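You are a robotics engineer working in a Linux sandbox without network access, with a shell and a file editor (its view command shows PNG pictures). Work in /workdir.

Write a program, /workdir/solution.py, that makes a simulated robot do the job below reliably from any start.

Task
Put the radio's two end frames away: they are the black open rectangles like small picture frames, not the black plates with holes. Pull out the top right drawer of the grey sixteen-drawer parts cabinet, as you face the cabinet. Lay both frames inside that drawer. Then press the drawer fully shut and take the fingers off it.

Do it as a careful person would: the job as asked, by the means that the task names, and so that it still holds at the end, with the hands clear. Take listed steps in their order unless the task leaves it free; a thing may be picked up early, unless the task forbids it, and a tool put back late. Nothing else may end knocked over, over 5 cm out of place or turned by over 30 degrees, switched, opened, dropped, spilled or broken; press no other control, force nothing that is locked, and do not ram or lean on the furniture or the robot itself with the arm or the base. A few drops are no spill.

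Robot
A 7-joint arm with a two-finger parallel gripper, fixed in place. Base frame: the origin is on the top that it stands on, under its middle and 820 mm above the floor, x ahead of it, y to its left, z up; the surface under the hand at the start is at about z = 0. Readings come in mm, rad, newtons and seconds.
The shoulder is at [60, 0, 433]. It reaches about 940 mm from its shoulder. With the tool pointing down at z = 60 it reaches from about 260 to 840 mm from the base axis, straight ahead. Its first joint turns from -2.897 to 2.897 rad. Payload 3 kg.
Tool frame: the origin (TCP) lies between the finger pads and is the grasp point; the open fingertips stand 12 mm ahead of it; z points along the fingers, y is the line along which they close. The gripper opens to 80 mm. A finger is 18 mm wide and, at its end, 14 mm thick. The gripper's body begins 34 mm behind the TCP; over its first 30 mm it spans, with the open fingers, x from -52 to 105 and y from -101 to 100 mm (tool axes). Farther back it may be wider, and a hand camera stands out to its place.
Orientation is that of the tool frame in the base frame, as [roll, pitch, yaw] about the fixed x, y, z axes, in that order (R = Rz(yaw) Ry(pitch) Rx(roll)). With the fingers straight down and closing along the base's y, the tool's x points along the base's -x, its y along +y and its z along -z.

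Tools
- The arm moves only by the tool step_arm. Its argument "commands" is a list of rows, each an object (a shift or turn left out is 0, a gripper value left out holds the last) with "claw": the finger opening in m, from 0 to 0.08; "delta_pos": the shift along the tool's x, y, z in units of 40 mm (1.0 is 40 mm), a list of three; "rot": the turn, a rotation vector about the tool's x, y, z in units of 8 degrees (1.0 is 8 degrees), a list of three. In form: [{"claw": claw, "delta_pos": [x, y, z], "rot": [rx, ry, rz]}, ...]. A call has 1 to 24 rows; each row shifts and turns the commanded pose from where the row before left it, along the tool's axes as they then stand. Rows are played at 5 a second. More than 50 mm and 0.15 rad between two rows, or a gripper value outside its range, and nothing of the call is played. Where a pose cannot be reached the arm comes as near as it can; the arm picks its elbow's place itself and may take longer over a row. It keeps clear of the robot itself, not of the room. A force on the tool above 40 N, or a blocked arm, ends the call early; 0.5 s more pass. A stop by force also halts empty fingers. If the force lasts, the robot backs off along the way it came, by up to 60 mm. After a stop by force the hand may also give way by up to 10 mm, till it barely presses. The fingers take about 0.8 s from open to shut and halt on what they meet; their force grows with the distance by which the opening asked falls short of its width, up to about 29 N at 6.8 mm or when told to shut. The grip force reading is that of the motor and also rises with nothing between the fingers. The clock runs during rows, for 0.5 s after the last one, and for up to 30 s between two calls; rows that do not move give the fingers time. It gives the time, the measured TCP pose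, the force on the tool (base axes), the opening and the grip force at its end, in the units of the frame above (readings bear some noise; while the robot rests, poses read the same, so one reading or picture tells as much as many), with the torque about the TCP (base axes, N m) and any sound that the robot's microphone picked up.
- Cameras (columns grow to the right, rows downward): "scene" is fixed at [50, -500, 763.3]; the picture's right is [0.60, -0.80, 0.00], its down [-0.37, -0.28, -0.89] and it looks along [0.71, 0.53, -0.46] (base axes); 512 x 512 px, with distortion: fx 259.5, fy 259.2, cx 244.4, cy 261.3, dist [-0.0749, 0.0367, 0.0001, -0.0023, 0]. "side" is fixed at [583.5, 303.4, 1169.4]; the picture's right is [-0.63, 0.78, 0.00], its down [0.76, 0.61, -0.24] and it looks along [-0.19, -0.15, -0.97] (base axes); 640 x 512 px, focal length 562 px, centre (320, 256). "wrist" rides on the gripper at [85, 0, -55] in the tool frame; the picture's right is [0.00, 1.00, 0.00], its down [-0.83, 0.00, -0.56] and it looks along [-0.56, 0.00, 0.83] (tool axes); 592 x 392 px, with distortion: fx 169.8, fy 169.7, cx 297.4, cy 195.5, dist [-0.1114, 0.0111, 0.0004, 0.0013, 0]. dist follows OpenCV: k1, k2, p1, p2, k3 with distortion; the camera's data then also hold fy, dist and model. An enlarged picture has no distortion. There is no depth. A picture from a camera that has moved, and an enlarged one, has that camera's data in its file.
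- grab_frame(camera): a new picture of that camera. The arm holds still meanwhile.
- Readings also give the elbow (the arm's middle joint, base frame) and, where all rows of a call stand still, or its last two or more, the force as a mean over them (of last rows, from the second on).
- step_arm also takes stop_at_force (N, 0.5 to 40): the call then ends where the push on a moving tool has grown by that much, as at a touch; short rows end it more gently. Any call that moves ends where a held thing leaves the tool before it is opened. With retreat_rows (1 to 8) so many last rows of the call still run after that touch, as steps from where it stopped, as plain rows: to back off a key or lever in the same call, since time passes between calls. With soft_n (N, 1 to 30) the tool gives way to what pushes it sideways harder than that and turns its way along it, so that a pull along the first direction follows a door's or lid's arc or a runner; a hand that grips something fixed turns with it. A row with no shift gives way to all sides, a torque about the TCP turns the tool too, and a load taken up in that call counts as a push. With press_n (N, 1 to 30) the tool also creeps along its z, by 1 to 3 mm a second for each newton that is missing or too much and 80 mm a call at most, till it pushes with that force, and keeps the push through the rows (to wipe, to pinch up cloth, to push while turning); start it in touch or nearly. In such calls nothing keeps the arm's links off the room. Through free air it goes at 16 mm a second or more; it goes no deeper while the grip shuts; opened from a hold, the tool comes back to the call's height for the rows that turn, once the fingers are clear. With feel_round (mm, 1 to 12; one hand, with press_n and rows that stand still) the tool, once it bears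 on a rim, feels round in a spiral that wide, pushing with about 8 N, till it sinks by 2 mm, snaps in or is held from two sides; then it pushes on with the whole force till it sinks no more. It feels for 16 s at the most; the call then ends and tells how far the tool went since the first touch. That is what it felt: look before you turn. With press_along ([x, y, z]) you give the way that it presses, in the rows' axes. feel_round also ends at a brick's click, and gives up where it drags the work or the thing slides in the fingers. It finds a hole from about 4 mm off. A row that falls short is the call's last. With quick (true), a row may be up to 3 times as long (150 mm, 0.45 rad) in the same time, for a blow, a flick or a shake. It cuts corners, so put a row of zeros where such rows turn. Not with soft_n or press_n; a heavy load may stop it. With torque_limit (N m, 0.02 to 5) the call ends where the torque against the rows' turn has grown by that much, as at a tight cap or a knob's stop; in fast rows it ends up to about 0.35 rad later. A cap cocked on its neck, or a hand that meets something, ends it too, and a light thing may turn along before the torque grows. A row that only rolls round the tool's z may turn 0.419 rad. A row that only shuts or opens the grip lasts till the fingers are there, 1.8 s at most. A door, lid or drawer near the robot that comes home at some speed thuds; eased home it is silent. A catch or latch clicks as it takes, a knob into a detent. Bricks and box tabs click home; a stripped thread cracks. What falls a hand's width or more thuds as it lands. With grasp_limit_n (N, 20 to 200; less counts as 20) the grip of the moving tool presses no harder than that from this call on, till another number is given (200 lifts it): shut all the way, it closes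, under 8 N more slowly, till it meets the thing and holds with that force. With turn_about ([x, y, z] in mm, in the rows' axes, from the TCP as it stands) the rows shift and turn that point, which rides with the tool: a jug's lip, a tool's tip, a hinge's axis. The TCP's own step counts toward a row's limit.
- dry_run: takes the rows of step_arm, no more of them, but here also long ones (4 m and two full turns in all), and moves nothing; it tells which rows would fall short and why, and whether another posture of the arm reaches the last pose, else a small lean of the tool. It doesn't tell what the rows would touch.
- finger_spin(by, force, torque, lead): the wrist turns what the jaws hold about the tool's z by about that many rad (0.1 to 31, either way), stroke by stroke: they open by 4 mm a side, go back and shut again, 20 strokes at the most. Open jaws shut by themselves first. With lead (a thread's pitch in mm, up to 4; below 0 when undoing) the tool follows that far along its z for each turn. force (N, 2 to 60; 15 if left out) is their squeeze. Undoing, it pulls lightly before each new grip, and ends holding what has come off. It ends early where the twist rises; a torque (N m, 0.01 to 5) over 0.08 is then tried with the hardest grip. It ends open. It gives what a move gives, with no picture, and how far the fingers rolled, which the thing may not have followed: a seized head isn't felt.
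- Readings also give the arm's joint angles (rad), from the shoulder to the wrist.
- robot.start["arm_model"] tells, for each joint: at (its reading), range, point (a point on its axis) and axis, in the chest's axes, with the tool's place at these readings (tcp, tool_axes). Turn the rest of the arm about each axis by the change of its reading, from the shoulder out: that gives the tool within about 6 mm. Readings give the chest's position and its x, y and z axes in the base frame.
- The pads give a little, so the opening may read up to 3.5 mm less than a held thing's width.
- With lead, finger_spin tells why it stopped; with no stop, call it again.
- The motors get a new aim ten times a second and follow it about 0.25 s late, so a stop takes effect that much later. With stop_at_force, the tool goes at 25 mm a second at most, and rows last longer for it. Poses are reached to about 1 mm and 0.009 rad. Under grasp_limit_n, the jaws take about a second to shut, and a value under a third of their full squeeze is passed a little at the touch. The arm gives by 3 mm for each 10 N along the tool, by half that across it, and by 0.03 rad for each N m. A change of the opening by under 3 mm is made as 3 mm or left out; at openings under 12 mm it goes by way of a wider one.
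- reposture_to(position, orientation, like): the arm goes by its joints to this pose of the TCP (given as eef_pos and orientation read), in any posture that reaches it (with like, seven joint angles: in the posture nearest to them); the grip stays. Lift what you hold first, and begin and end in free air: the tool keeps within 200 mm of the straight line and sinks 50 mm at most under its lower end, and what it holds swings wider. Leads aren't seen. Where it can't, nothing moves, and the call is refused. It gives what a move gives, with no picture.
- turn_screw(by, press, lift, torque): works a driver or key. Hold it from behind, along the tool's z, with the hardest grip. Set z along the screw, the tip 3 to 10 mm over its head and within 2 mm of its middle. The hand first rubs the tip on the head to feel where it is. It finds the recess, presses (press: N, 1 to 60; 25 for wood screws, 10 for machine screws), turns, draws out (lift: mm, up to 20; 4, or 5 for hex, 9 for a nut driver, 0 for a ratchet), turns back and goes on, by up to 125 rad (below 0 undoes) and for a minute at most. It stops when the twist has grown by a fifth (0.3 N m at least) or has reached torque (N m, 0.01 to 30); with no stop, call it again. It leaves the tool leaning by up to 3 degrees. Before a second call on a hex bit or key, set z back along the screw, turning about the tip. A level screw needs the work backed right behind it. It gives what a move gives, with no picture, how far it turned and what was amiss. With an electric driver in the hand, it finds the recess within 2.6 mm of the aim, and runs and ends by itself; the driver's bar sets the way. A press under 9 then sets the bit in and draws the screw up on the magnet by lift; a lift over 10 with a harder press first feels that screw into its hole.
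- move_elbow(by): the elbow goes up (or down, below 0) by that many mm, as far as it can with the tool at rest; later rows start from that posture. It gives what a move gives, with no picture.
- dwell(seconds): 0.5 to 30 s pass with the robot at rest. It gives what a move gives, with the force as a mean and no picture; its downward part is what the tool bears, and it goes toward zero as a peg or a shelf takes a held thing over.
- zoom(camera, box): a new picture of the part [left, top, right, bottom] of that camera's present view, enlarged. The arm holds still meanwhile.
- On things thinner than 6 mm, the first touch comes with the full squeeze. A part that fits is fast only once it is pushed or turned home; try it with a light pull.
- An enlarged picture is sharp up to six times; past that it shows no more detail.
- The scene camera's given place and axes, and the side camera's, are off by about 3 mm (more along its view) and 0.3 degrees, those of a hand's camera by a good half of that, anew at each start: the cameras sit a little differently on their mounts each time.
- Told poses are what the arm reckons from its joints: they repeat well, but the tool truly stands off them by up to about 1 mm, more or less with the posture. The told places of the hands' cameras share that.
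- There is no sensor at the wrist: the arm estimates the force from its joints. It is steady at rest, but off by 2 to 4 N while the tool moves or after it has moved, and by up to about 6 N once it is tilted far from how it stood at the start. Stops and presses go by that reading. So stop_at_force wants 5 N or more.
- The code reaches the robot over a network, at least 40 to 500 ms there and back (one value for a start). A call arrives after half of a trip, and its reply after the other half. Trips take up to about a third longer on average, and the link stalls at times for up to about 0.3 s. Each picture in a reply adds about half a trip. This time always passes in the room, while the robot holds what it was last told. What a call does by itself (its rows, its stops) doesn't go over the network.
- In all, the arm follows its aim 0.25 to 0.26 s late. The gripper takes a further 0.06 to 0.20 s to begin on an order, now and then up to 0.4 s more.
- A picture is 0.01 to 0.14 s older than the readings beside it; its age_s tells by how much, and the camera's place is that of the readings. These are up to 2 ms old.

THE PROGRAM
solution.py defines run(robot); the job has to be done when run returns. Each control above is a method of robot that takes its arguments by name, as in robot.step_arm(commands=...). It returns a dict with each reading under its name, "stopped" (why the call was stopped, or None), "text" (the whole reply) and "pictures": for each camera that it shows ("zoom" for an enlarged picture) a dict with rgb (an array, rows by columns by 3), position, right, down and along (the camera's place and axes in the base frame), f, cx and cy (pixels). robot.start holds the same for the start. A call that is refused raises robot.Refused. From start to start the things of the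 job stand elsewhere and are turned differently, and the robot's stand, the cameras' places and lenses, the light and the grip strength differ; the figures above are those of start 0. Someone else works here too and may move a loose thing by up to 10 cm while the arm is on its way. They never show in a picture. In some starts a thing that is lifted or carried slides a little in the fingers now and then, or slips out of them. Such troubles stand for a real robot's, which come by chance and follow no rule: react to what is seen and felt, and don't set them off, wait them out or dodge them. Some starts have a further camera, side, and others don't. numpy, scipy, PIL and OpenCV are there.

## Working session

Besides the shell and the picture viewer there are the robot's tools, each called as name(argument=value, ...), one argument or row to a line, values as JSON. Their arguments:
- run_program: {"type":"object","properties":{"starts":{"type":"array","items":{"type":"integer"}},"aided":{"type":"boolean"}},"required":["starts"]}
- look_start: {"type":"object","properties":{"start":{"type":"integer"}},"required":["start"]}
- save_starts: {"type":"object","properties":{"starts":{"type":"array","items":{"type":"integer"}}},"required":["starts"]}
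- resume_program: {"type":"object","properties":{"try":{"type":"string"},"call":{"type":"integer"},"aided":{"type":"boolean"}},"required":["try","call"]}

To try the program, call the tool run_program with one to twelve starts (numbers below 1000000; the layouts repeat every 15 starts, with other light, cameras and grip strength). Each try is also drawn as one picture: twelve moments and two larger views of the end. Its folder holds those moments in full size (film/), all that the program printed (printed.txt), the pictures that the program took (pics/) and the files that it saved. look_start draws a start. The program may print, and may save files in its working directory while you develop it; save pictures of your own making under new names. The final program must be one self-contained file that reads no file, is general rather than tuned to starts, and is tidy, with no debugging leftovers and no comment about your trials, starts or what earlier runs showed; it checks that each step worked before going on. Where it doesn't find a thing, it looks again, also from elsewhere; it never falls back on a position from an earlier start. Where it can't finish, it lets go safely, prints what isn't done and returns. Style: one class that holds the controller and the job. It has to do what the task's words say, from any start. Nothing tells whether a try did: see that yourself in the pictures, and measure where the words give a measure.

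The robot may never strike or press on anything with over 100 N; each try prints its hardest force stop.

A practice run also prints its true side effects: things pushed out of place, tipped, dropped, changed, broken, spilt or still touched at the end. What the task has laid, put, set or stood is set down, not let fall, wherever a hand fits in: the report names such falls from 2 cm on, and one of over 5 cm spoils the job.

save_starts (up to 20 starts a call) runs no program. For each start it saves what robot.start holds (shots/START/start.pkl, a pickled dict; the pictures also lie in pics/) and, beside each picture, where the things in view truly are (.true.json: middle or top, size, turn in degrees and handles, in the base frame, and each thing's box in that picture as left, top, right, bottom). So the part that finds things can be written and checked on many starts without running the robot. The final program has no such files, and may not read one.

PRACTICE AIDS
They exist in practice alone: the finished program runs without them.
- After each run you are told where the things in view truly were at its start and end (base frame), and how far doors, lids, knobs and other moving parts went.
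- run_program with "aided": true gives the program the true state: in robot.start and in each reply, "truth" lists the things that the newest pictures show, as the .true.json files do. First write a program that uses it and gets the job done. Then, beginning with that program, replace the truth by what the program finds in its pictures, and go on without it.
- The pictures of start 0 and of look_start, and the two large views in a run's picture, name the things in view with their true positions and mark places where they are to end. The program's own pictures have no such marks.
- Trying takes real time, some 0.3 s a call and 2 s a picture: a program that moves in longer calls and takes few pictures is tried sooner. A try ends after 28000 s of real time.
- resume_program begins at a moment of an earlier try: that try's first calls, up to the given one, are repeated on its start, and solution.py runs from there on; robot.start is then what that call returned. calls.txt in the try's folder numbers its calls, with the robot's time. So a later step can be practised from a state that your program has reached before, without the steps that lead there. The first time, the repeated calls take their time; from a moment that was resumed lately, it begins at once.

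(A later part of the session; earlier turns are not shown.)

run_program(
  starts=[7,1,9,10],
)

```text
start 7: the program ran to its end; ended at 3 s after 7 calls; force stops 0; side effects: none; picture: runs/018_start7/film.png
truly, at the start (base frame, mm): top right parts cabinet drawer middle [212.0, 728.0, 248.0], slid to 0.0 (shut 0.0, open 125.0); end frame middle [406.0, 185.0, 4.0], turned -42.0 degrees; top right parts cabinet drawer inside top [213.0, 729.0, 231.0], turned -45.0 degrees; end frame middle [474.0, 330.0, 5.0], turned -143.0 degrees
truly, at the end (base frame, mm): top right parts cabinet drawer middle [212.0, 728.0, 248.0], slid to 0.0 (shut 0.0, open 125.0); end frame middle [406.0, 185.0, 4.0], turned -42.0 degrees; top right parts cabinet drawer inside top [213.0, 729.0, 231.0], turned -45.0 degrees; end frame middle [474.0, 330.0, 5.0], turned -143.0 degrees
truly, parts that move: top right parts cabinet drawer slides from 0 (shut) to 125 (open) mm: 0 at the start, 0 to 0 on the way, 0 at the end
SHORT [-51.9, 337.0, 555.4] [321.6, 261.6, 500.0] | Stopped: the hand could not get to where it had to.
Not done: 2 of the end frames not laid in the drawer.

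start 1: the program ran to its end; ended at 547 s after 309 calls; force stops 0; side effects: none; picture: runs/018_start1/film.png
truly, at the start (base frame, mm): top right parts cabinet drawer middle [247.0, 693.0, 248.0], slid to 0.0 (shut 0.0, open 125.0); end frame middle [441.0, 150.0, 4.0], turned -42.0 degrees; top right parts cabinet drawer inside top [249.0, 694.0, 231.0], turned -45.0 degrees; end frame middle [467.0, 369.0, 3.0], turned 133.0 degrees
truly, at the end (base frame, mm): top right parts cabinet drawer middle [247.0, 693.0, 248.0], slid to -0.0 (shut 0.0, open 125.0); end frame middle [385.0, 283.0, 22.0], turned -85.0 degrees; end frame middle [231.0, 695.0, 233.0], turned -135.0 degrees; red toroid core middle [146.0, 716.0, 235.0], turned -32.0 degrees; red toroid core middle [159.0, 744.0, 235.0], turned -35.0 degrees; top third parts cabinet drawer middle [179.0, 761.0, 248.0], slid to 0.0 (shut 0.0, open 125.0); red toroid core middle [180.0, 763.0, 235.0], turned -36.0 degrees; second right parts cabinet drawer middle [247.0, 693.0, 175.0], slid to 0.0 (shut 0.0, open 125.0); spare control knob middle [141.0, 724.0, 165.0], turned -53.0 degrees; second third parts cabinet drawer middle [179.0, 761.0, 175.0], slid to 0.0 (shut 0.0, open 125.0); top second parts cabinet drawer middle [110.0, 830.0, 248.0], slid to 0.0 (shut 0.0, open 125.0); hexagon coax adapter middle [212.0, 651.0, 91.0], turned -57.0 degrees; third right parts cabinet drawer middle [247.0, 693.0, 102.0], slid to 0.0 (shut 0.0, open 125.0); second second parts cabinet drawer middle [110.0, 830.0, 175.0], slid to 0.0 (shut 0.0, open 125.0); white power resistor middle [133.0, 732.0, 89.0], turned -63.0 degrees; third third parts cabinet drawer middle [179.0, 761.0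, 102.0], slid to 0.0 (shut 0.0, open 125.0)
truly, parts that move: top right parts cabinet drawer slides from 0 (shut) to 125 (open) mm: 0 at the start, 0 to 122 on the way, -0 at the end; clear screw box lid turns from 0 (shut) to 175 (open) degrees: 95 at the start, 95 to 95 on the way, 95 at the end; top third parts cabinet drawer slides from 0 (shut) to 125 (open) mm: 0 at the start, 0 to 0 on the way, 0 at the end; top second parts cabinet drawer slides from 0 (shut) to 125 (open) mm: 0 at the start, 0 to 0 on the way, 0 at the end; second third parts cabinet drawer slides from 0 (shut) to 125 (open) mm: 0 at the start, 0 to 0 on the way, 0 at the end; second right parts cabinet drawer slides from 0 (shut) to 125 (open) mm: 0 at the start, 0 to 0 on the way, 0 at the end; second second parts cabinet drawer slides from 0 (shut) to 125 (open) mm: 0 at the start, 0 to 0 on the way, 0 at the end; top left parts cabinet drawer slides from 0 (shut) to 125 (open) mm: 0 at the start, 0 to 0 on the way, 0 at the end

pick [453, 355, 5] c3 w7 7.4 | hand 0.84 0.1 4.7  | z 256.4 | dark 2078 | 
pick [453, 162, 5] c1 w11 8.2 | STOP 144.7 [405, 340, 108] stopped in row 11: the held thing left the tool; the commanded pose is | SHORT [405.0, 340.4, 108.5] [276.0, 468.9, 108.6] | none at [405, 340, 5] | none at [-53, 474, 50] | none at [270, 282, 50] | none at [269, 335, 5] | none at [268, 334, 5] | 
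pick [-54, 503, 23] c0 w10 None | 
pick [-54, 503, 22] c0 w10 None | 
pick [-54, 503, 22] c0 w10 None | 
pick [-54, 503, 24] c0 w10 None | 
pick [-54, 502, 23] c0 w10 None | 
pick [-54, 503, 22] c0 w10 None | none at [-59, 484, 21] | none at [270, 282, 50] | 
pick [-54, 503, 23] c0 w10 None | 
pick [-54, 503, 24] c0 w10 None | 
pick [-54, 503, 23] c0 w10 None | 
pick [-54, 503, 23] c0 w10 None | 
pick [-54, 503, 22] c0 w10 None | 
pick [-54, 503, 22] c0 w10 None | Stopped: a frame could not be picked up and kept hold of.
Not done: 1 of the end frames not laid in the drawer.

start 9: the program ran to its end; ended at 217 s after 127 calls; force stops 0; side effects: none; picture: runs/018_start9/film.png
truly, at the start (base frame, mm): top right parts cabinet drawer middle [665.0, 364.0, 248.0], slid to 0.0 (shut 0.0, open 125.0); end frame middle [418.0, -156.0, 4.0], turned -87.0 degrees; end frame middle [603.0, -3.0, 3.0], turned 68.0 degrees
truly, at the end (base frame, mm): top right parts cabinet drawer middle [665.0, 364.0, 248.0], slid to -0.0 (shut 0.0, open 125.0); end frame middle [643.0, 379.0, 237.0], turned -179.0 degrees; top right parts cabinet drawer inside top [667.0, 364.0, 231.0], turned -90.0 degrees; end frame middle [677.0, 365.0, 233.0], turned 0.0 degrees; red toroid core middle [610.0, 453.0, 235.0], turned -77.0 degrees; red toroid core middle [639.0, 464.0, 235.0], turned -80.0 degrees; top third parts cabinet drawer middle [665.0, 461.0, 248.0], slid to 0.0 (shut 0.0, open 125.0); red toroid core middle [667.0, 461.0, 235.0], turned -81.0 degrees; second right parts cabinet drawer middle [665.0, 364.0, 175.0], slid to 0.0 (shut 0.0, open 125.0); spare control knob middle [612.0, 462.0, 165.0], turned -98.0 degrees; spare control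 knob middle [638.0, 464.0, 165.0], turned -94.0 degrees; second third parts cabinet drawer middle [665.0, 461.0, 175.0], slid to 0.0 (shut 0.0, open 125.0); top second parts cabinet drawer middle [665.0, 558.0, 248.0], slid to 0.0 (shut 0.0, open 125.0); hexagon coax adapter middle [611.0, 360.0, 91.0], turned -102.0 degrees; third right parts cabinet drawer middle [665.0, 364.0, 102.0], slid to 0.0 (shut 0.0, open 125.0); second second parts cabinet drawer middle [665.0, 558.0, 175.0], slid to 0.0 (shut 0.0, open 125.0)
truly, parts that move: top right parts cabinet drawer slides from 0 (shut) to 125 (open) mm: 0 at the start, 0 to 122.1 on the way, -0 at the end; top third parts cabinet drawer slides from 0 (shut) to 125 (open) mm: 0 at the start, 0 to 0 on the way, 0 at the end; top second parts cabinet drawer slides from 0 (shut) to 125 (open) mm: 0 at the start, 0 to 0 on the way, 0 at the end; second third parts cabinet drawer slides from 0 (shut) to 125 (open) mm: 0 at the start, 0 to 0 on the way, 0 at the end; second right parts cabinet drawer slides from 0 (shut) to 125 (open) mm: 0 at the start, 0 to 0 on the way, 0 at the end; second second parts cabinet drawer slides from 0 (shut) to 125 (open) mm: 0 at the start, 0 to 0 on the way, 0 at the end; top left parts cabinet drawer slides from 0 (shut) to 125 (open) mm: 0 at the start, 0 to 0 on the way, 0 at the end; charger's contact lid turns from 0 (shut) to 110 (open) degrees: -0 at the start, -0 to -0 on the way, -0 at the end

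pick [588, -39, 3] c17 w7 8.7 | hand 1.00 0.1 0.6  | z 261.8 | dark 2176 | 
pick [437, -156, 4] c1 w11 None | 
pick [436, -146, 4] c1 w11 None | 
pick [437, -166, 5] c1 w11 8.8 | hand 0.88 0.4 0.4  | z 256.9 | dark 2272 |

start 10: the program ran to its end; ended at 162 s after 93 calls; force stops 0; side effects: none; picture: runs/018_start10/film.png
truly, at the start (base frame, mm): top right parts cabinet drawer middle [177.0, 763.0, 248.0], slid to 0.0 (shut 0.0, open 125.0); end frame middle [371.0, 221.0, 4.0], turned -42.0 degrees; top right parts cabinet drawer inside top [178.0, 764.0, 231.0], turned -45.0 degrees; end frame middle [397.0, 308.0, 3.0], turned -140.0 degrees
truly, at the end (base frame, mm): top right parts cabinet drawer middle [177.0, 763.0, 248.0], slid to -0.0 (shut 0.0, open 125.0); end frame middle [161.0, 767.0, 233.0], turned -135.0 degrees; end frame middle [173.0, 740.0, 237.0], turned -136.0 degrees; red toroid core middle [76.0, 787.0, 235.0], turned -32.0 degrees; red toroid core middle [88.0, 815.0, 235.0], turned -35.0 degrees; top third parts cabinet drawer middle [108.0, 832.0, 248.0], slid to 0.0 (shut 0.0, open 125.0); red toroid core middle [110.0, 833.0, 235.0], turned -36.0 degrees; second right parts cabinet drawer middle [177.0, 763.0, 175.0], slid to 0.0 (shut 0.0, open 125.0); spare control knob middle [70.0, 794.0, 165.0], turned -53.0 degrees; spare control knob middle [87.0, 814.0, 165.0], turned -48.0 degrees; second third parts cabinet drawer middle [108.0, 832.0, 175.0], slid to 0.0 (shut 0.0, open 125.0); top second parts cabinet drawer middle [40.0, 900.0, 248.0], slid to 0.0 (shut 0.0, open 125.0); hexagon coax adapter middle [141.0, 722.0, 91.0], turned -57.0 degrees; third right parts cabinet drawer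 middle [177.0, 763.0, 102.0], slid to 0.0 (shut 0.0, open 125.0); second second parts cabinet drawer middle [40.0, 900.0, 175.0], slid to 0.0 (shut 0.0, open 125.0); white power resistor middle [62.0, 802.0, 89.0], turned -63.0 degrees
truly, parts that move: top right parts cabinet drawer slides from 0 (shut) to 125 (open) mm: 0 at the start, 0 to 122.8 on the way, -0 at the end; clear screw box lid turns from 0 (shut) to 175 (open) degrees: 95 at the start, 95 to 97 on the way, 97 at the end; top third parts cabinet drawer slides from 0 (shut) to 125 (open) mm: 0 at the start, 0 to 0 on the way, 0 at the end; top second parts cabinet drawer slides from 0 (shut) to 125 (open) mm: 0 at the start, 0 to 0 on the way, 0 at the end; second third parts cabinet drawer slides from 0 (shut) to 125 (open) mm: 0 at the start, 0 to 0 on the way, 0 at the end; second right parts cabinet drawer slides from 0 (shut) to 125 (open) mm: 0 at the start, 0 to 0 on the way, 0 at the end; second second parts cabinet drawer slides from 0 (shut) to 125 (open) mm: 0 at the start, 0 to 0 on the way, 0 at the end; top left parts cabinet drawer slides from 0 (shut) to 125 (open) mm: 0 at the start, 0 to 0 on the way, 0 at the end

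pick [384, 233, 6] c0 w11 8.1 | hand 0.88 -0.1 1.4  | z 257.4 | dark 2218 | 
pick [388, 320, 5] c0 w11 7.7 | hand 1.00 0.2 2.1  | z 256.4 | dark 1891 |
```

```bash
cd /workdir; ls; ls dev; wc -l dev/main.py; cat dev/mk.sh; cat dev/trace.py
```

```text
dev
pics
runs
shots
solution.py
start0
base.py
exp1.py
exp2.py
exp3.py
exp4.py
exp5.py
exp6.py
exp7.py
geo.py
ld.py
m.png
m_scene.png
m_side.png
m_wrist.png
main.py
main_v1.py
mk.sh
mont.py
t1.py
t10.py
t11.py
t12.py
t13.py
t2.py
t3.py
t4.py
t5.py
t6.py
t7.py
t8.py
t9.py
trace.py
v1.py
v2.py
v3.py
1027 dev/main.py
#!/bin/bash
# mk.sh [extra.py]: traced build; extra.py may define class T(Traced)
cd /workdir/dev
(sed '/^def run(robot)/,$d' main.py; cat trace.py; echo 'T=Traced'; [ -n "$1" ] && cat "$1"; printf '\ndef run(robot):\n    T(robot).run()\n') > ../solution.py
python -m py_compile ../solution.py && rm -rf ../__pycache__

class Traced(FrameStower):
    def p(self,*a): print(*[np.round(x,1).tolist() if isinstance(x,(np.ndarray,np.floating,float)) else x for x in a],end=' | ')
    def read(self,reply):
        st=super().read(reply); t=reply['text']
        if st and getattr(self,'quiet',0)==0 or (st and ('left the tool' in t or '40' in str(st))):
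            self.p('STOP',t[6:11],np.round(self.tool.place).astype(int).tolist(),str(st)[:70])
        return st
    def move(self,*legs,**o):
        self.quiet='stop_at_force' in o
        ok=super().move(*legs,**o); q=self.quiet; self.quiet=0
        if not ok and not q: self.p('SHORT',self.tool.place,legs[-1].places[-1])
        return ok
    def pick(self,frame,grasp):
        held=super().pick(frame,grasp)
        self.p('\npick',np.round(grasp.bar).astype(int).tolist(),'c%d w%.0f'%(grasp.cost,grasp.width),held.centre[2] if held else None)
        return held
    def check_hold(self,held):
        global fit_frame
        ff=fit_frame; got=[]
        def f(*a): got.append(ff(*a)); return got[-1]
        fit_frame=f; r=super().check_hold(held); fit_frame=ff
        s=seen_from(self.tool,got[0][0]); self.p('hand %.2f'%got[0][1],s.centre[2]-held.centre[2],np.degrees(np.arccos(-s.axes[2,2])),'' if r else 'SLID')
        return r
    def set_jaws(self,o):
        if self.cabinet is not None and self.tool.place[2]>240 and 0<o<20 and self.gap<14 and self.tool.place[2]<300: self.p('z',self.tool.place[2])
        super().set_jaws(o)
    def drawer_has_gained_a_frame(self):
        b=self.drawer_floor; r=super().drawer_has_gained_a_frame(); c=self.drawer_floor-b
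        self.p('dark',int(np.sum(c-np.median(c)<-0.5))); return r
    def inspect(self,place):
        r=super().inspect(place)
        if not r: self.p('none at',np.round(place).astype(int).tolist())
        elif np.linalg.norm((r[0].centre-place)[:2])>15: self.p('found off',np.round(r[0].centre).astype(int).tolist(),np.degrees(np.arccos(r[0].axes[2,2])))
        return r
    def fetch_from_under_drawer(self):
        self.p('FETCH'); super().fetch_from_under_drawer()
```

```bash
cd /workdir; sed -n 1,420p dev/main.py
```

```text
"""Puts the radio's two end frames into the top right drawer of the parts cabinet.

Everything is found with the hand camera. Lengths are in mm, angles in rad.
"""
from collections import namedtuple

import cv2
import numpy as np
from scipy.optimize import least_squares
from scipy.spatial.transform import Rotation

EX, EY, UP = np.eye(3)
FLAT = np.array([1.0, 1.0, 0.0])

# The arm.
SHOULDER = np.array([60.0, 0.0, 0.0])
TWIST_RANGE = (-1.95, 3.3)     # of the hand about the vertical, 0 with its camera to the base
ROW_SHIFT, ROW_TURN = 45.0, 0.14
SURVEY_RADIUS, SURVEY_HEIGHT = 370.0, 500.0
HIGH, LOW = 345.0, 150.0       # the empty hand clears the cabinet, and the things on the bench
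CARRY = 110.0                  # a held frame just clears the things on the bench

# The hand, in tool axes.
CAMERA_AT = np.array([85.0, 0.0, -55.0])
CAMERA_AXES = np.array([[0, 1, 0], [-0.8268, 0, -0.5625], [-0.5625, 0, 0.8268]])
FINGER_ROW = 0.21              # the fingers fill the camera's view below this slope
FINGERTIP, PALM = 12.0, -34.5
FINGER_HALF, TIP_THICK, MIDDLE_THICK, ROOT_THICK = 9.0, 14.5, 20.0, 26.0
PAD_THICK, PAD_CORNER = 9.4, 10.4
# Its underside, as (least x, greatest x, half length in y, z).
UNDERSIDE = ((-11, 11, 30, -8), (-11, 11, 37, -22), (-22, 22, 100, PALM), (-30, 30, 103, -44),
             (-53, -30, 20, -44), (30, 72, 8, -66), (72, 106, 18, -48), (-55, 55, 103, -100))
HAND_OUTLINE = np.array([(x, y, z) for low, high, half, z in UNDERSIDE
                         for x in np.linspace(low, high, 5) for y in np.linspace(-half, half, 11)])
HAND_RADIUS = 125.0            # the room that it needs to turn in

# The cabinet: x out of its front, y to the right as one faces it, the origin on the bench
# under the middle of the right column.
COLUMN, ROW = 97.0, 73.0
CABINET_RIGHT, CABINET_LEFT, CABINET_TOP, CABINET_DEPTH = 52.5, -343.5, 299.0, 156.0
DRAWER_HALF, DRAWER_FLOOR, DRAWER_RIM, DRAWER_INNER_FRONT = 43.0, 231.0, 290.0, -2.5
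TAB_HALF, TAB_BACK, TAB_FRONT, TAB_LOW, TAB_HIGH = 27.5, 2.0, 17.0, 262.0, 265.0
TAB_LEAN = np.radians(20)      # of the fingers towards the cabinet, at the tab
PULL = 122.0
RIM_SLOPE = (CABINET_TOP - DRAWER_RIM) / PULL   # from the cabinet's top to the open drawer's front

# An end frame: x along it, z out of its upper face. One long bar is wider than the other.
FRAME_THICK, LONG_BAR, END_BAR, CHAMFER = 5.0, 9.4, 7.1, 5.0
HALF_LENGTH, HALF_WIDTH, SKEW = 42.5, 23.0, 2.0
FRAME_COUNT = 2
SURE = 2.0                     # a likeness above that of anything merely seen

Pose = namedtuple("Pose", "place axes")
Leg = namedtuple("Leg", "places axes step", defaults=(None, ROW_SHIFT))
Frame = namedtuple("Frame", "centre axes length width skew")   # half length, half width
# `bar` is the middle of the bar's upper face; the frame lies to that `side` of the tool's y.
Grasp = namedtuple("Grasp", "cost bar axes width side at_end")


class Unfinished(Exception):
    """A step has failed and cannot be made good."""


# ---------------------------------------------------------------- geometry and cameras

def unit(v):
    return np.asarray(v, float) / np.linalg.norm(v)


def heading(angle):
    return np.array([np.cos(angle), np.sin(angle), 0.0])


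def bearing(v):
    return np.arctan2(v[1], v[0])


def turned(rotation_vector):
    return Rotation.from_rotvec(rotation_vector).as_matrix()


def tool_axes(camera_side, lean=0.0):
    """Fingers down, the camera towards `camera_side`, the fingertips leaning away from it."""
    x = unit(camera_side * FLAT)
    return np.column_stack([x, np.cross(-UP, x), -UP]) @ turned(-lean * EY)


def twist(place, axes):
    """How far the wrist is turned with the tool there, within the span of its joint."""
    angle = bearing(axes[:, 0]) - bearing(SHOULDER - place)
    lowest = np.mean(TWIST_RANGE) - np.pi
    return (angle - lowest) % (2 * np.pi) + lowest


def twist_fits(place, axes):
    return TWIST_RANGE[0] < twist(place, axes) < TWIST_RANGE[1]


def route(start, leg):
    """Poses one row apart along a leg; the hand turns evenly, within the span of its wrist."""
    places = np.array([start.place, *leg.places])
    axes = start.axes if leg.axes is None else leg.axes
    spin = (bearing(places[-1] - SHOULDER) + twist(places[-1], axes)
            - bearing(start.place - SHOULDER) - twist(*start))
    lean = Rotation.from_matrix((turned(spin * UP) @ start.axes).T @ axes).as_rotvec()
    way = np.cumsum([0, *(np.linalg.norm(np.diff(places, axis=0), axis=1) + 1e-6)])
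    count = 1 + int(max(way[-1] / leg.step, (abs(spin) + np.linalg.norm(lean)) / ROW_TURN))
    return [Pose(np.array([np.interp(t * way[-1], way, values) for values in places.T]),
                 turned(t * spin * UP) @ start.axes @ turned(t * lean))
            for t in np.minimum((np.arange(count + 1) + 0.5) / count, 1)]


def round_the_base(start, end):
    """Places on an arc from one place to another."""
    polar = [(bearing(p - SHOULDER), np.linalg.norm((p - SHOULDER)[:2]), p[2]) for p in (start, end)]
    return [SHOULDER + radius * heading(azimuth) + z * UP
            for azimuth, radius, z in np.linspace(*polar, 9)[1:]]


def at_height(place, z):
    return place * FLAT + z * UP


def survey_pose(azimuth):
    out = heading(np.radians(azimuth))
    return Pose(SHOULDER + SURVEY_RADIUS * out + SURVEY_HEIGHT * UP, tool_axes(-out, np.radians(15)))


def grid(centre, half, pitch, ex=EX):
    """Points of a level square; columns run along ex, rows to the left of it."""
    steps = np.arange(-round(half / pitch), round(half / pitch) + 1) * pitch
    return centre + steps[None, :, None] * ex + steps[:, None, None] * np.cross(UP, ex)


def make_view(picture, shift):
    """A picture with its camera, the camera moved by `shift` along its own axes."""
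    axes = np.array([picture["right"], picture["down"], picture["along"]], float)
    grey = np.asarray(picture["rgb"], np.float32).mean(axis=2)
    return {"eye": np.asarray(picture["position"], float) + shift @ axes, "axes": axes,
            "f": picture["f"], "fy": picture.get("fy", picture["f"]),
            "centre": (picture["cx"], picture["cy"]), "dist": picture.get("dist"),
            "grey": grey, "log": np.log(grey + 8.0), "last_row": FINGER_ROW}


def project(view, points):
    """Pixel columns and rows of points, and which of them the picture shows."""
    local = (points - view["eye"]) @ view["axes"].T
    depth = np.maximum(local[..., 2], 1e-3)
    x, y = np.clip(local[..., 0] / depth, -3, 3), np.clip(local[..., 1] / depth, -3, 3)
    seen = (local[..., 2] > 1) & (y < view["last_row"]) & (x * x + y * y < 6)
    if view["dist"] is not None:
        k1, k2, p1, p2 = view["dist"][:4]
        r = x * x + y * y
        gain = 1 + k1 * r + k2 * r * r
        x, y = (x * gain + 2 * p1 * x * y + p2 * (r + 2 * x * x),
                y * gain + 2 * p2 * x * y + p1 * (r + 2 * y * y))
    u, v = view["centre"][0] + view["f"] * x - 0.5, view["centre"][1] + view["fy"] * y - 0.5
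    rows, columns = view["grey"].shape
    return u, v, seen & (u > 1) & (v > 1) & (u < columns - 2) & (v < rows - 2)


def sample(image, u, v):
    return cv2.remap(image, u.astype(np.float32), v.astype(np.float32), cv2.INTER_LINEAR,
                     borderMode=cv2.BORDER_REPLICATE)


def shades(view, points):
    """The logarithm of the brightness at a grid of points, and which of them are seen."""
    u, v, seen = project(view, points)
    return sample(view["log"], u, v), seen


# ---------------------------------------------------------------- fitting shapes to edges

def edge_points(edges, spacing):
    """Points along edges (from, to, way to the lighter side or 0), with tangents and ways."""
    points, tangents, ways = [], [], []
    for a, b, way in edges:
        a, b = np.asarray(a, float), np.asarray(b, float)
        count = max(2, int(np.linalg.norm(b - a) / spacing))
        points.append(np.linspace(a, b, count))
        tangents.append(np.tile(unit(b - a), (count, 1)))
        ways.append(np.tile(np.zeros(3) + way, (count, 1)))
    return np.vstack(points), np.vstack(tangents), np.vstack(ways)


def match_edges(view, points, tangents, ways, reach, contrast):
    """Looks within `reach` across each edge point for the step in brightness there."""
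    u, v, seen = project(view, points)
    at = np.column_stack([u, v])
    along = np.column_stack(project(view, points + tangents)[:2]) - at
    along /= np.linalg.norm(along, axis=1, keepdims=True) + 1e-9
    across = along[:, ::-1] * [1, -1]
    side = np.sum((np.column_stack(project(view, points + ways)[:2]) - at) * across, axis=1)
    across[side < 0] *= -1
    scale = view["f"] / np.median(np.linalg.norm(points - view["eye"], axis=1))
    span = max(2.0, reach * scale)
    offsets = np.arange(-span - 1, span + 1.01, 0.5)
    line = at[:, None] + offsets[None, :, None] * across[:, None]
    profile = np.mean([sample(view["grey"], *np.moveaxis(line + k * along[:, None], 2, 0))
                       for k in (-2, -1, 0, 1, 2)], axis=0)
    rise = profile[:, 4:] - profile[:, :-4]
    rise = np.where(ways.any(axis=1)[:, None], rise, np.abs(rise))
    rows = np.arange(len(points))
    peak = 1 + np.argmax(rise[:, 1:-1], axis=1)
    before, best, after = rise[rows, peak - 1], rise[rows, peak], rise[rows, peak + 1]
    nudge = np.clip((after - before) / np.maximum(2 * (2 * best - before - after), 1e-6), -1, 1)
    found = at + (offsets[peak + 2] + 0.5 * nudge)[:, None] * across
    strong = seen & (best > contrast * (profile[rows, peak + 2] + 8))
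    return found, across / scale, strong, seen


def fit_edges(views, model, guess, spread, reaches, contrast):
    """Fits model(values, view) -> (points, tangents, ways) to the edges in the views.

    `spread` tells how far each value may stray from its guess. Gives the values and the
    share of the visible model points that have an edge right on them.
    """
    guess, spread = np.asarray(guess, float), np.asarray(spread, float)
    values = guess.copy()

    def gaps(trial):
        parts = []
        for view, (found, across, strong, _) in zip(views, matches):
            at = np.column_stack(project(view, model(trial, view)[0])[:2])
            parts.append(np.sum((at - found) * across, axis=1)[strong])
        return np.concatenate(parts)

    def residuals(trial, reach):
        gap = gaps(trial) / (reach / 4)
        return np.concatenate([np.sign(gap) * np.sqrt(np.log1p(gap * gap)),
                               (trial - guess) / spread])

    for reach in reaches:
        matches = [match_edges(view, *model(values, view), reach, contrast) for view in views]
        values = least_squares(residuals, values, x_scale=spread, max_nfev=15, args=(reach,)).x
    visible = sum(match[3].sum() for match in matches)
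    return values, np.sum(np.abs(gaps(values)) < reaches[-1] / 2) / max(visible, 20)


def fit_camera_shift(picture, gap):
    """How far the hand camera sits off its told place, from the finger pads in its view."""
    view = dict(make_view(picture, np.zeros(3)), eye=CAMERA_AT, axes=CAMERA_AXES, last_row=np.inf)
    edges = []
    for side in (-1, 1):
        inner, outer = side * (gap / 2 + 2), side * (gap / 2 + PAD_THICK)
        edges += [((FINGER_HALF, outer, -3), (FINGER_HALF, outer, 7), side * EY),
                  ((FINGER_HALF, inner, PAD_CORNER), (FINGER_HALF, outer - side, PAD_CORNER), UP)]
    points, tangents, ways = edge_points(edges, 0.5)
    return fit_edges([view], lambda shift, _: (points - shift @ CAMERA_AXES, tangents, ways),
                     np.zeros(3), [3, 3, 3], (6, 3, 1.2), 0.15)


# ---------------------------------------------------------------- the cabinet

def outline_edges():
    """The level edges of the cabinet's top and shelves."""
    back, top = -CABINET_DEPTH, CABINET_TOP
    edges = [((x, CABINET_LEFT, z), (x, CABINET_RIGHT, z), 0)
             for x, z in [(back, top), (0, top)] + [(0, 5 + k * ROW) for k in range(4)]]
    return edges + [((0, y, top), (back, y, top), 0) for y in (CABINET_LEFT, CABINET_RIGHT)]


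def tab_edges(y=0.0, drop=0.0):
    """The outline of a drawer's tab, which looks lighter than what is round it."""
    low, high = TAB_LOW - drop, TAB_HIGH - drop
    edges = [((TAB_BACK, y - 22, high), (TAB_BACK, y + 22, high), EX),
             ((TAB_FRONT, y - 22, low), (TAB_FRONT, y + 22, low), -EX)]
    for side in (-1, 1):
        at, middle = y + side * TAB_HALF, (low + high) / 2
        edges.append(((TAB_BACK + 3, at, middle), (TAB_FRONT - 2, at, middle), -side * EY))
    return edges


def front_edges(columns, rows):
    """The edges of drawer fronts and their tabs, counted from the top right."""
    edges = []
    for y in -COLUMN * np.array(columns):
        for drop in ROW * np.array(rows):
            low, high = DRAWER_FLOOR - drop + 6, DRAWER_RIM - drop - 6
            edges += tab_edges(y, drop)
            edges += [((0, y + side * DRAWER_HALF, low), (0, y + side * DRAWER_HALF, high),
                       -side * EY) for side in (-1, 1)]
    return edges


def fit_cabinet(views, edges, pose, spread, reaches, spacing=4.0):
    """Fits the pose (x, y, z, yaw) of cabinet edges; gives it with the share of them found."""
    points, tangents, ways = edge_points(edges, spacing)

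    def model(values, _):
        turn = turned(values[3] * UP).T
        return points @ turn + values[:3], tangents @ turn, ways @ turn

    return fit_edges(views, model, pose, spread, reaches, 0.04)


def edge_maps(views, floor, heights):
    """Over a floor grid: the way that level edges run at each height, and upright edges."""
    level = {z: np.zeros(floor.shape[:2], np.complex64) for z in heights}
    upright = np.zeros(floor.shape[:2], np.float32)
    upright_heights = np.arange(25, CABINET_TOP - 20, 25)
    for view in views:
        slope_v, slope_u = np.gradient(cv2.GaussianBlur(view["log"], (0, 0), 1.0))
        for z in [*heights, *upright_heights]:
            u, v, seen = project(view, floor + z * UP)
            slope = sample(slope_u, u, v) + 1j * sample(slope_v, u, v)
            weight = seen * np.abs(slope) ** 2 / (np.abs(slope) ** 2 + 0.02 ** 2)
            if z in level:
                (u_y, u_x), (v_y, v_x) = np.gradient(u), np.gradient(v)
                normal = slope.real * (u_x + 1j * u_y) + slope.imag * (v_x + 1j * v_y)
                level[z] += weight * np.exp(2j * np.angle(normal))
            else:
                u_up, v_up, _ = project(view, floor + (z + 1) * UP)
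                angle = np.angle(slope * (u_up - u - 1j * (v_up - v)))
                upright -= weight * np.cos(2 * angle) / len(upright_heights)
    return level, cv2.GaussianBlur(upright, (0, 0), 0.8)


def find_cabinet(views):
    """The cabinet's pose, searched for all round the robot, and the share of its edges found."""
    pitch, outline = 5.0, outline_edges()
    floor = grid(np.zeros(3), 1200, pitch)
    level, upright = edge_maps(views, floor, {a[2] for a, _, _ in outline})
    size, middle = floor.shape[:2], floor.shape[0] // 2
    faces_robot = (np.linalg.norm(floor, axis=2) < 1000) & (floor[..., 0] < -250)

    def at(image, x, y):
        return np.roll(image, (-round(y / pitch), -round(x / pitch)), axis=(0, 1))

    peaks = []
    for yaw in np.radians(np.arange(0, 360, 2.0)):
        turn = cv2.getRotationMatrix2D((middle, middle), np.degrees(yaw), 1)
        lines = {z: cv2.warpAffine((ways * np.exp(-2j * yaw)).real.astype(np.float32), turn, size)
                 for z, ways in level.items()}
        posts = cv2.warpAffine(upright, turn, size)
        score = sum(at(posts, 0, COLUMN / 2 - k * COLUMN) for k in range(5))
        for a, b, _ in outline:
            length = np.abs(np.subtract(a, b)[:2] / pitch).astype(int) | 1
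            line = cv2.blur(lines[a[2]], tuple(length.tolist()))
            score += (1 if a[0] == b[0] else -1) * at(line, (a[0] + b[0]) / 2, (a[1] + b[1]) / 2)
        score[~faces_robot] = -np.inf
        for _ in range(2):
            row, column = np.unravel_index(np.argmax(score), size)
            peaks.append((score[row, column], [*turned(yaw * UP) @ floor[row, column], yaw]))
            score[max(row - 9, 0):row + 10, max(column - 9, 0):column + 10] = -np.inf
    poses = []
    for _, pose in sorted(peaks, key=lambda peak: -peak[0]):
        if all(np.linalg.norm(np.subtract(pose, other)[:2]) > 45 for other in poses):
            poses.append(pose)
    edges = outline + front_edges(range(4), range(4))
    return max((fit_cabinet(views, edges, pose, [15, 15, 2, 0.05], (14, 8, 5))
                for pose in poses[:10]), key=lambda fit: fit[1])


# ---------------------------------------------------------------- the frames

def spot_frames(view, centre, half, pitch=1.5):
    """Dark open rectangles on the level square round `centre`, as (score, centre, yaw)."""
    points = grid(centre, half, pitch)
    size, middle, pad = points.shape[0], points.shape[0] // 2, round(52 / pitch)
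    top, seen = shades(view, points)
    usable = cv2.erode(seen.astype(np.uint8), np.ones((pad, pad), np.uint8))

    def at(image, x, y):
        row, column = pad + round(y / pitch), pad + round(x / pitch)
        return image[row:row + size, column:column + size]

    peaks = []
    for yaw in np.radians(np.arange(0, 180, 5.0)):
        turn = cv2.getRotationMatrix2D((middle, middle), np.degrees(yaw), 1)
        image = cv2.warpAffine(top, turn, (size, size), borderMode=cv2.BORDER_REPLICATE)
        along, across = (np.pad(cv2.blur(image, (round(x / pitch) | 1, round(y / pitch) | 1)),
                                pad, mode="edge") for x, y in ((19, 4), (4, 19)))
        strips = [[at(along, x, side * y) for y in (19, 6, 29)]
                  for side in (-1, 1) for x in (-21, 0, 21)]
        strips += [[at(across, side * x, 0) for x in (39, 27, 49)] for side in (-1, 1)]
        inner = np.clip([inside - bar for bar, inside, _ in strips], -0.5, 0.5)
        outer = np.clip([outside - bar for bar, _, outside in strips], -0.5, 0.5)
        score = (inner.mean(axis=0) + outer.mean(axis=0) + np.sort(inner, axis=0)[1]) / 1.5
        score[cv2.warpAffine(usable, turn, (size, size), flags=cv2.INTER_NEAREST) == 0] = -1
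        tips = (score == cv2.dilate(score, np.ones((9, 9), np.uint8))) & (score > 0.45)
        for row, column in np.argwhere(tips):
            offset = turned(yaw * UP) @ np.array([column - middle, row - middle, 0]) * pitch
            peaks.append((float(score[row, column]), centre + offset, yaw))
    found = []
    for peak in sorted(peaks, key=lambda peak: -peak[0]):
        if all(np.linalg.norm(peak[1] - other[1]) > 25 for other in found):
            found.append(peak)
    return found


def frame_edges(frame, view):
    """The outline that a frame shows to a view: a wall facing the camera ends at its foot."""
    eye = (view["eye"] - frame.centre) @ frame.axes
    points, tangents, ways = [], [], []
    for side in (-1, 1):
        for way, along, distance, span in (
                (side * EY, EX, frame.width, 36),
                (-side * EY, EX, LONG_BAR - frame.width - side * frame.skew, 27),
                (side * EX, EY, frame.length, 16),
                (-side * EX, EY, END_BAR - frame.length, 7)):
            foot = -FRAME_THICK * (eye @ way > distance)
            steps = np.linspace(-span, span, span // 2 + 4)
            points.append(way * distance + foot * UP + steps[:, None] * along)
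            tangents.append(np.tile(along, (len(steps), 1)))
            ways.append(np.tile(way, (len(steps), 1)))
    turn = frame.axes.T
    return np.vstack(points) @ turn + frame.centre, np.vstack(tangents) @ turn, np.vstack(ways) @ turn


def level_frame(centre, yaw):
    return Frame(centre, turned(yaw * UP), HALF_LENGTH, HALF_WIDTH, 0.0)


def seen_from(pose, frame):
    """A frame in the tool axes of a pose."""
    return frame._replace(centre=(frame.centre - pose.place) @ pose.axes, axes=pose.axes.T @ frame.axes)
```

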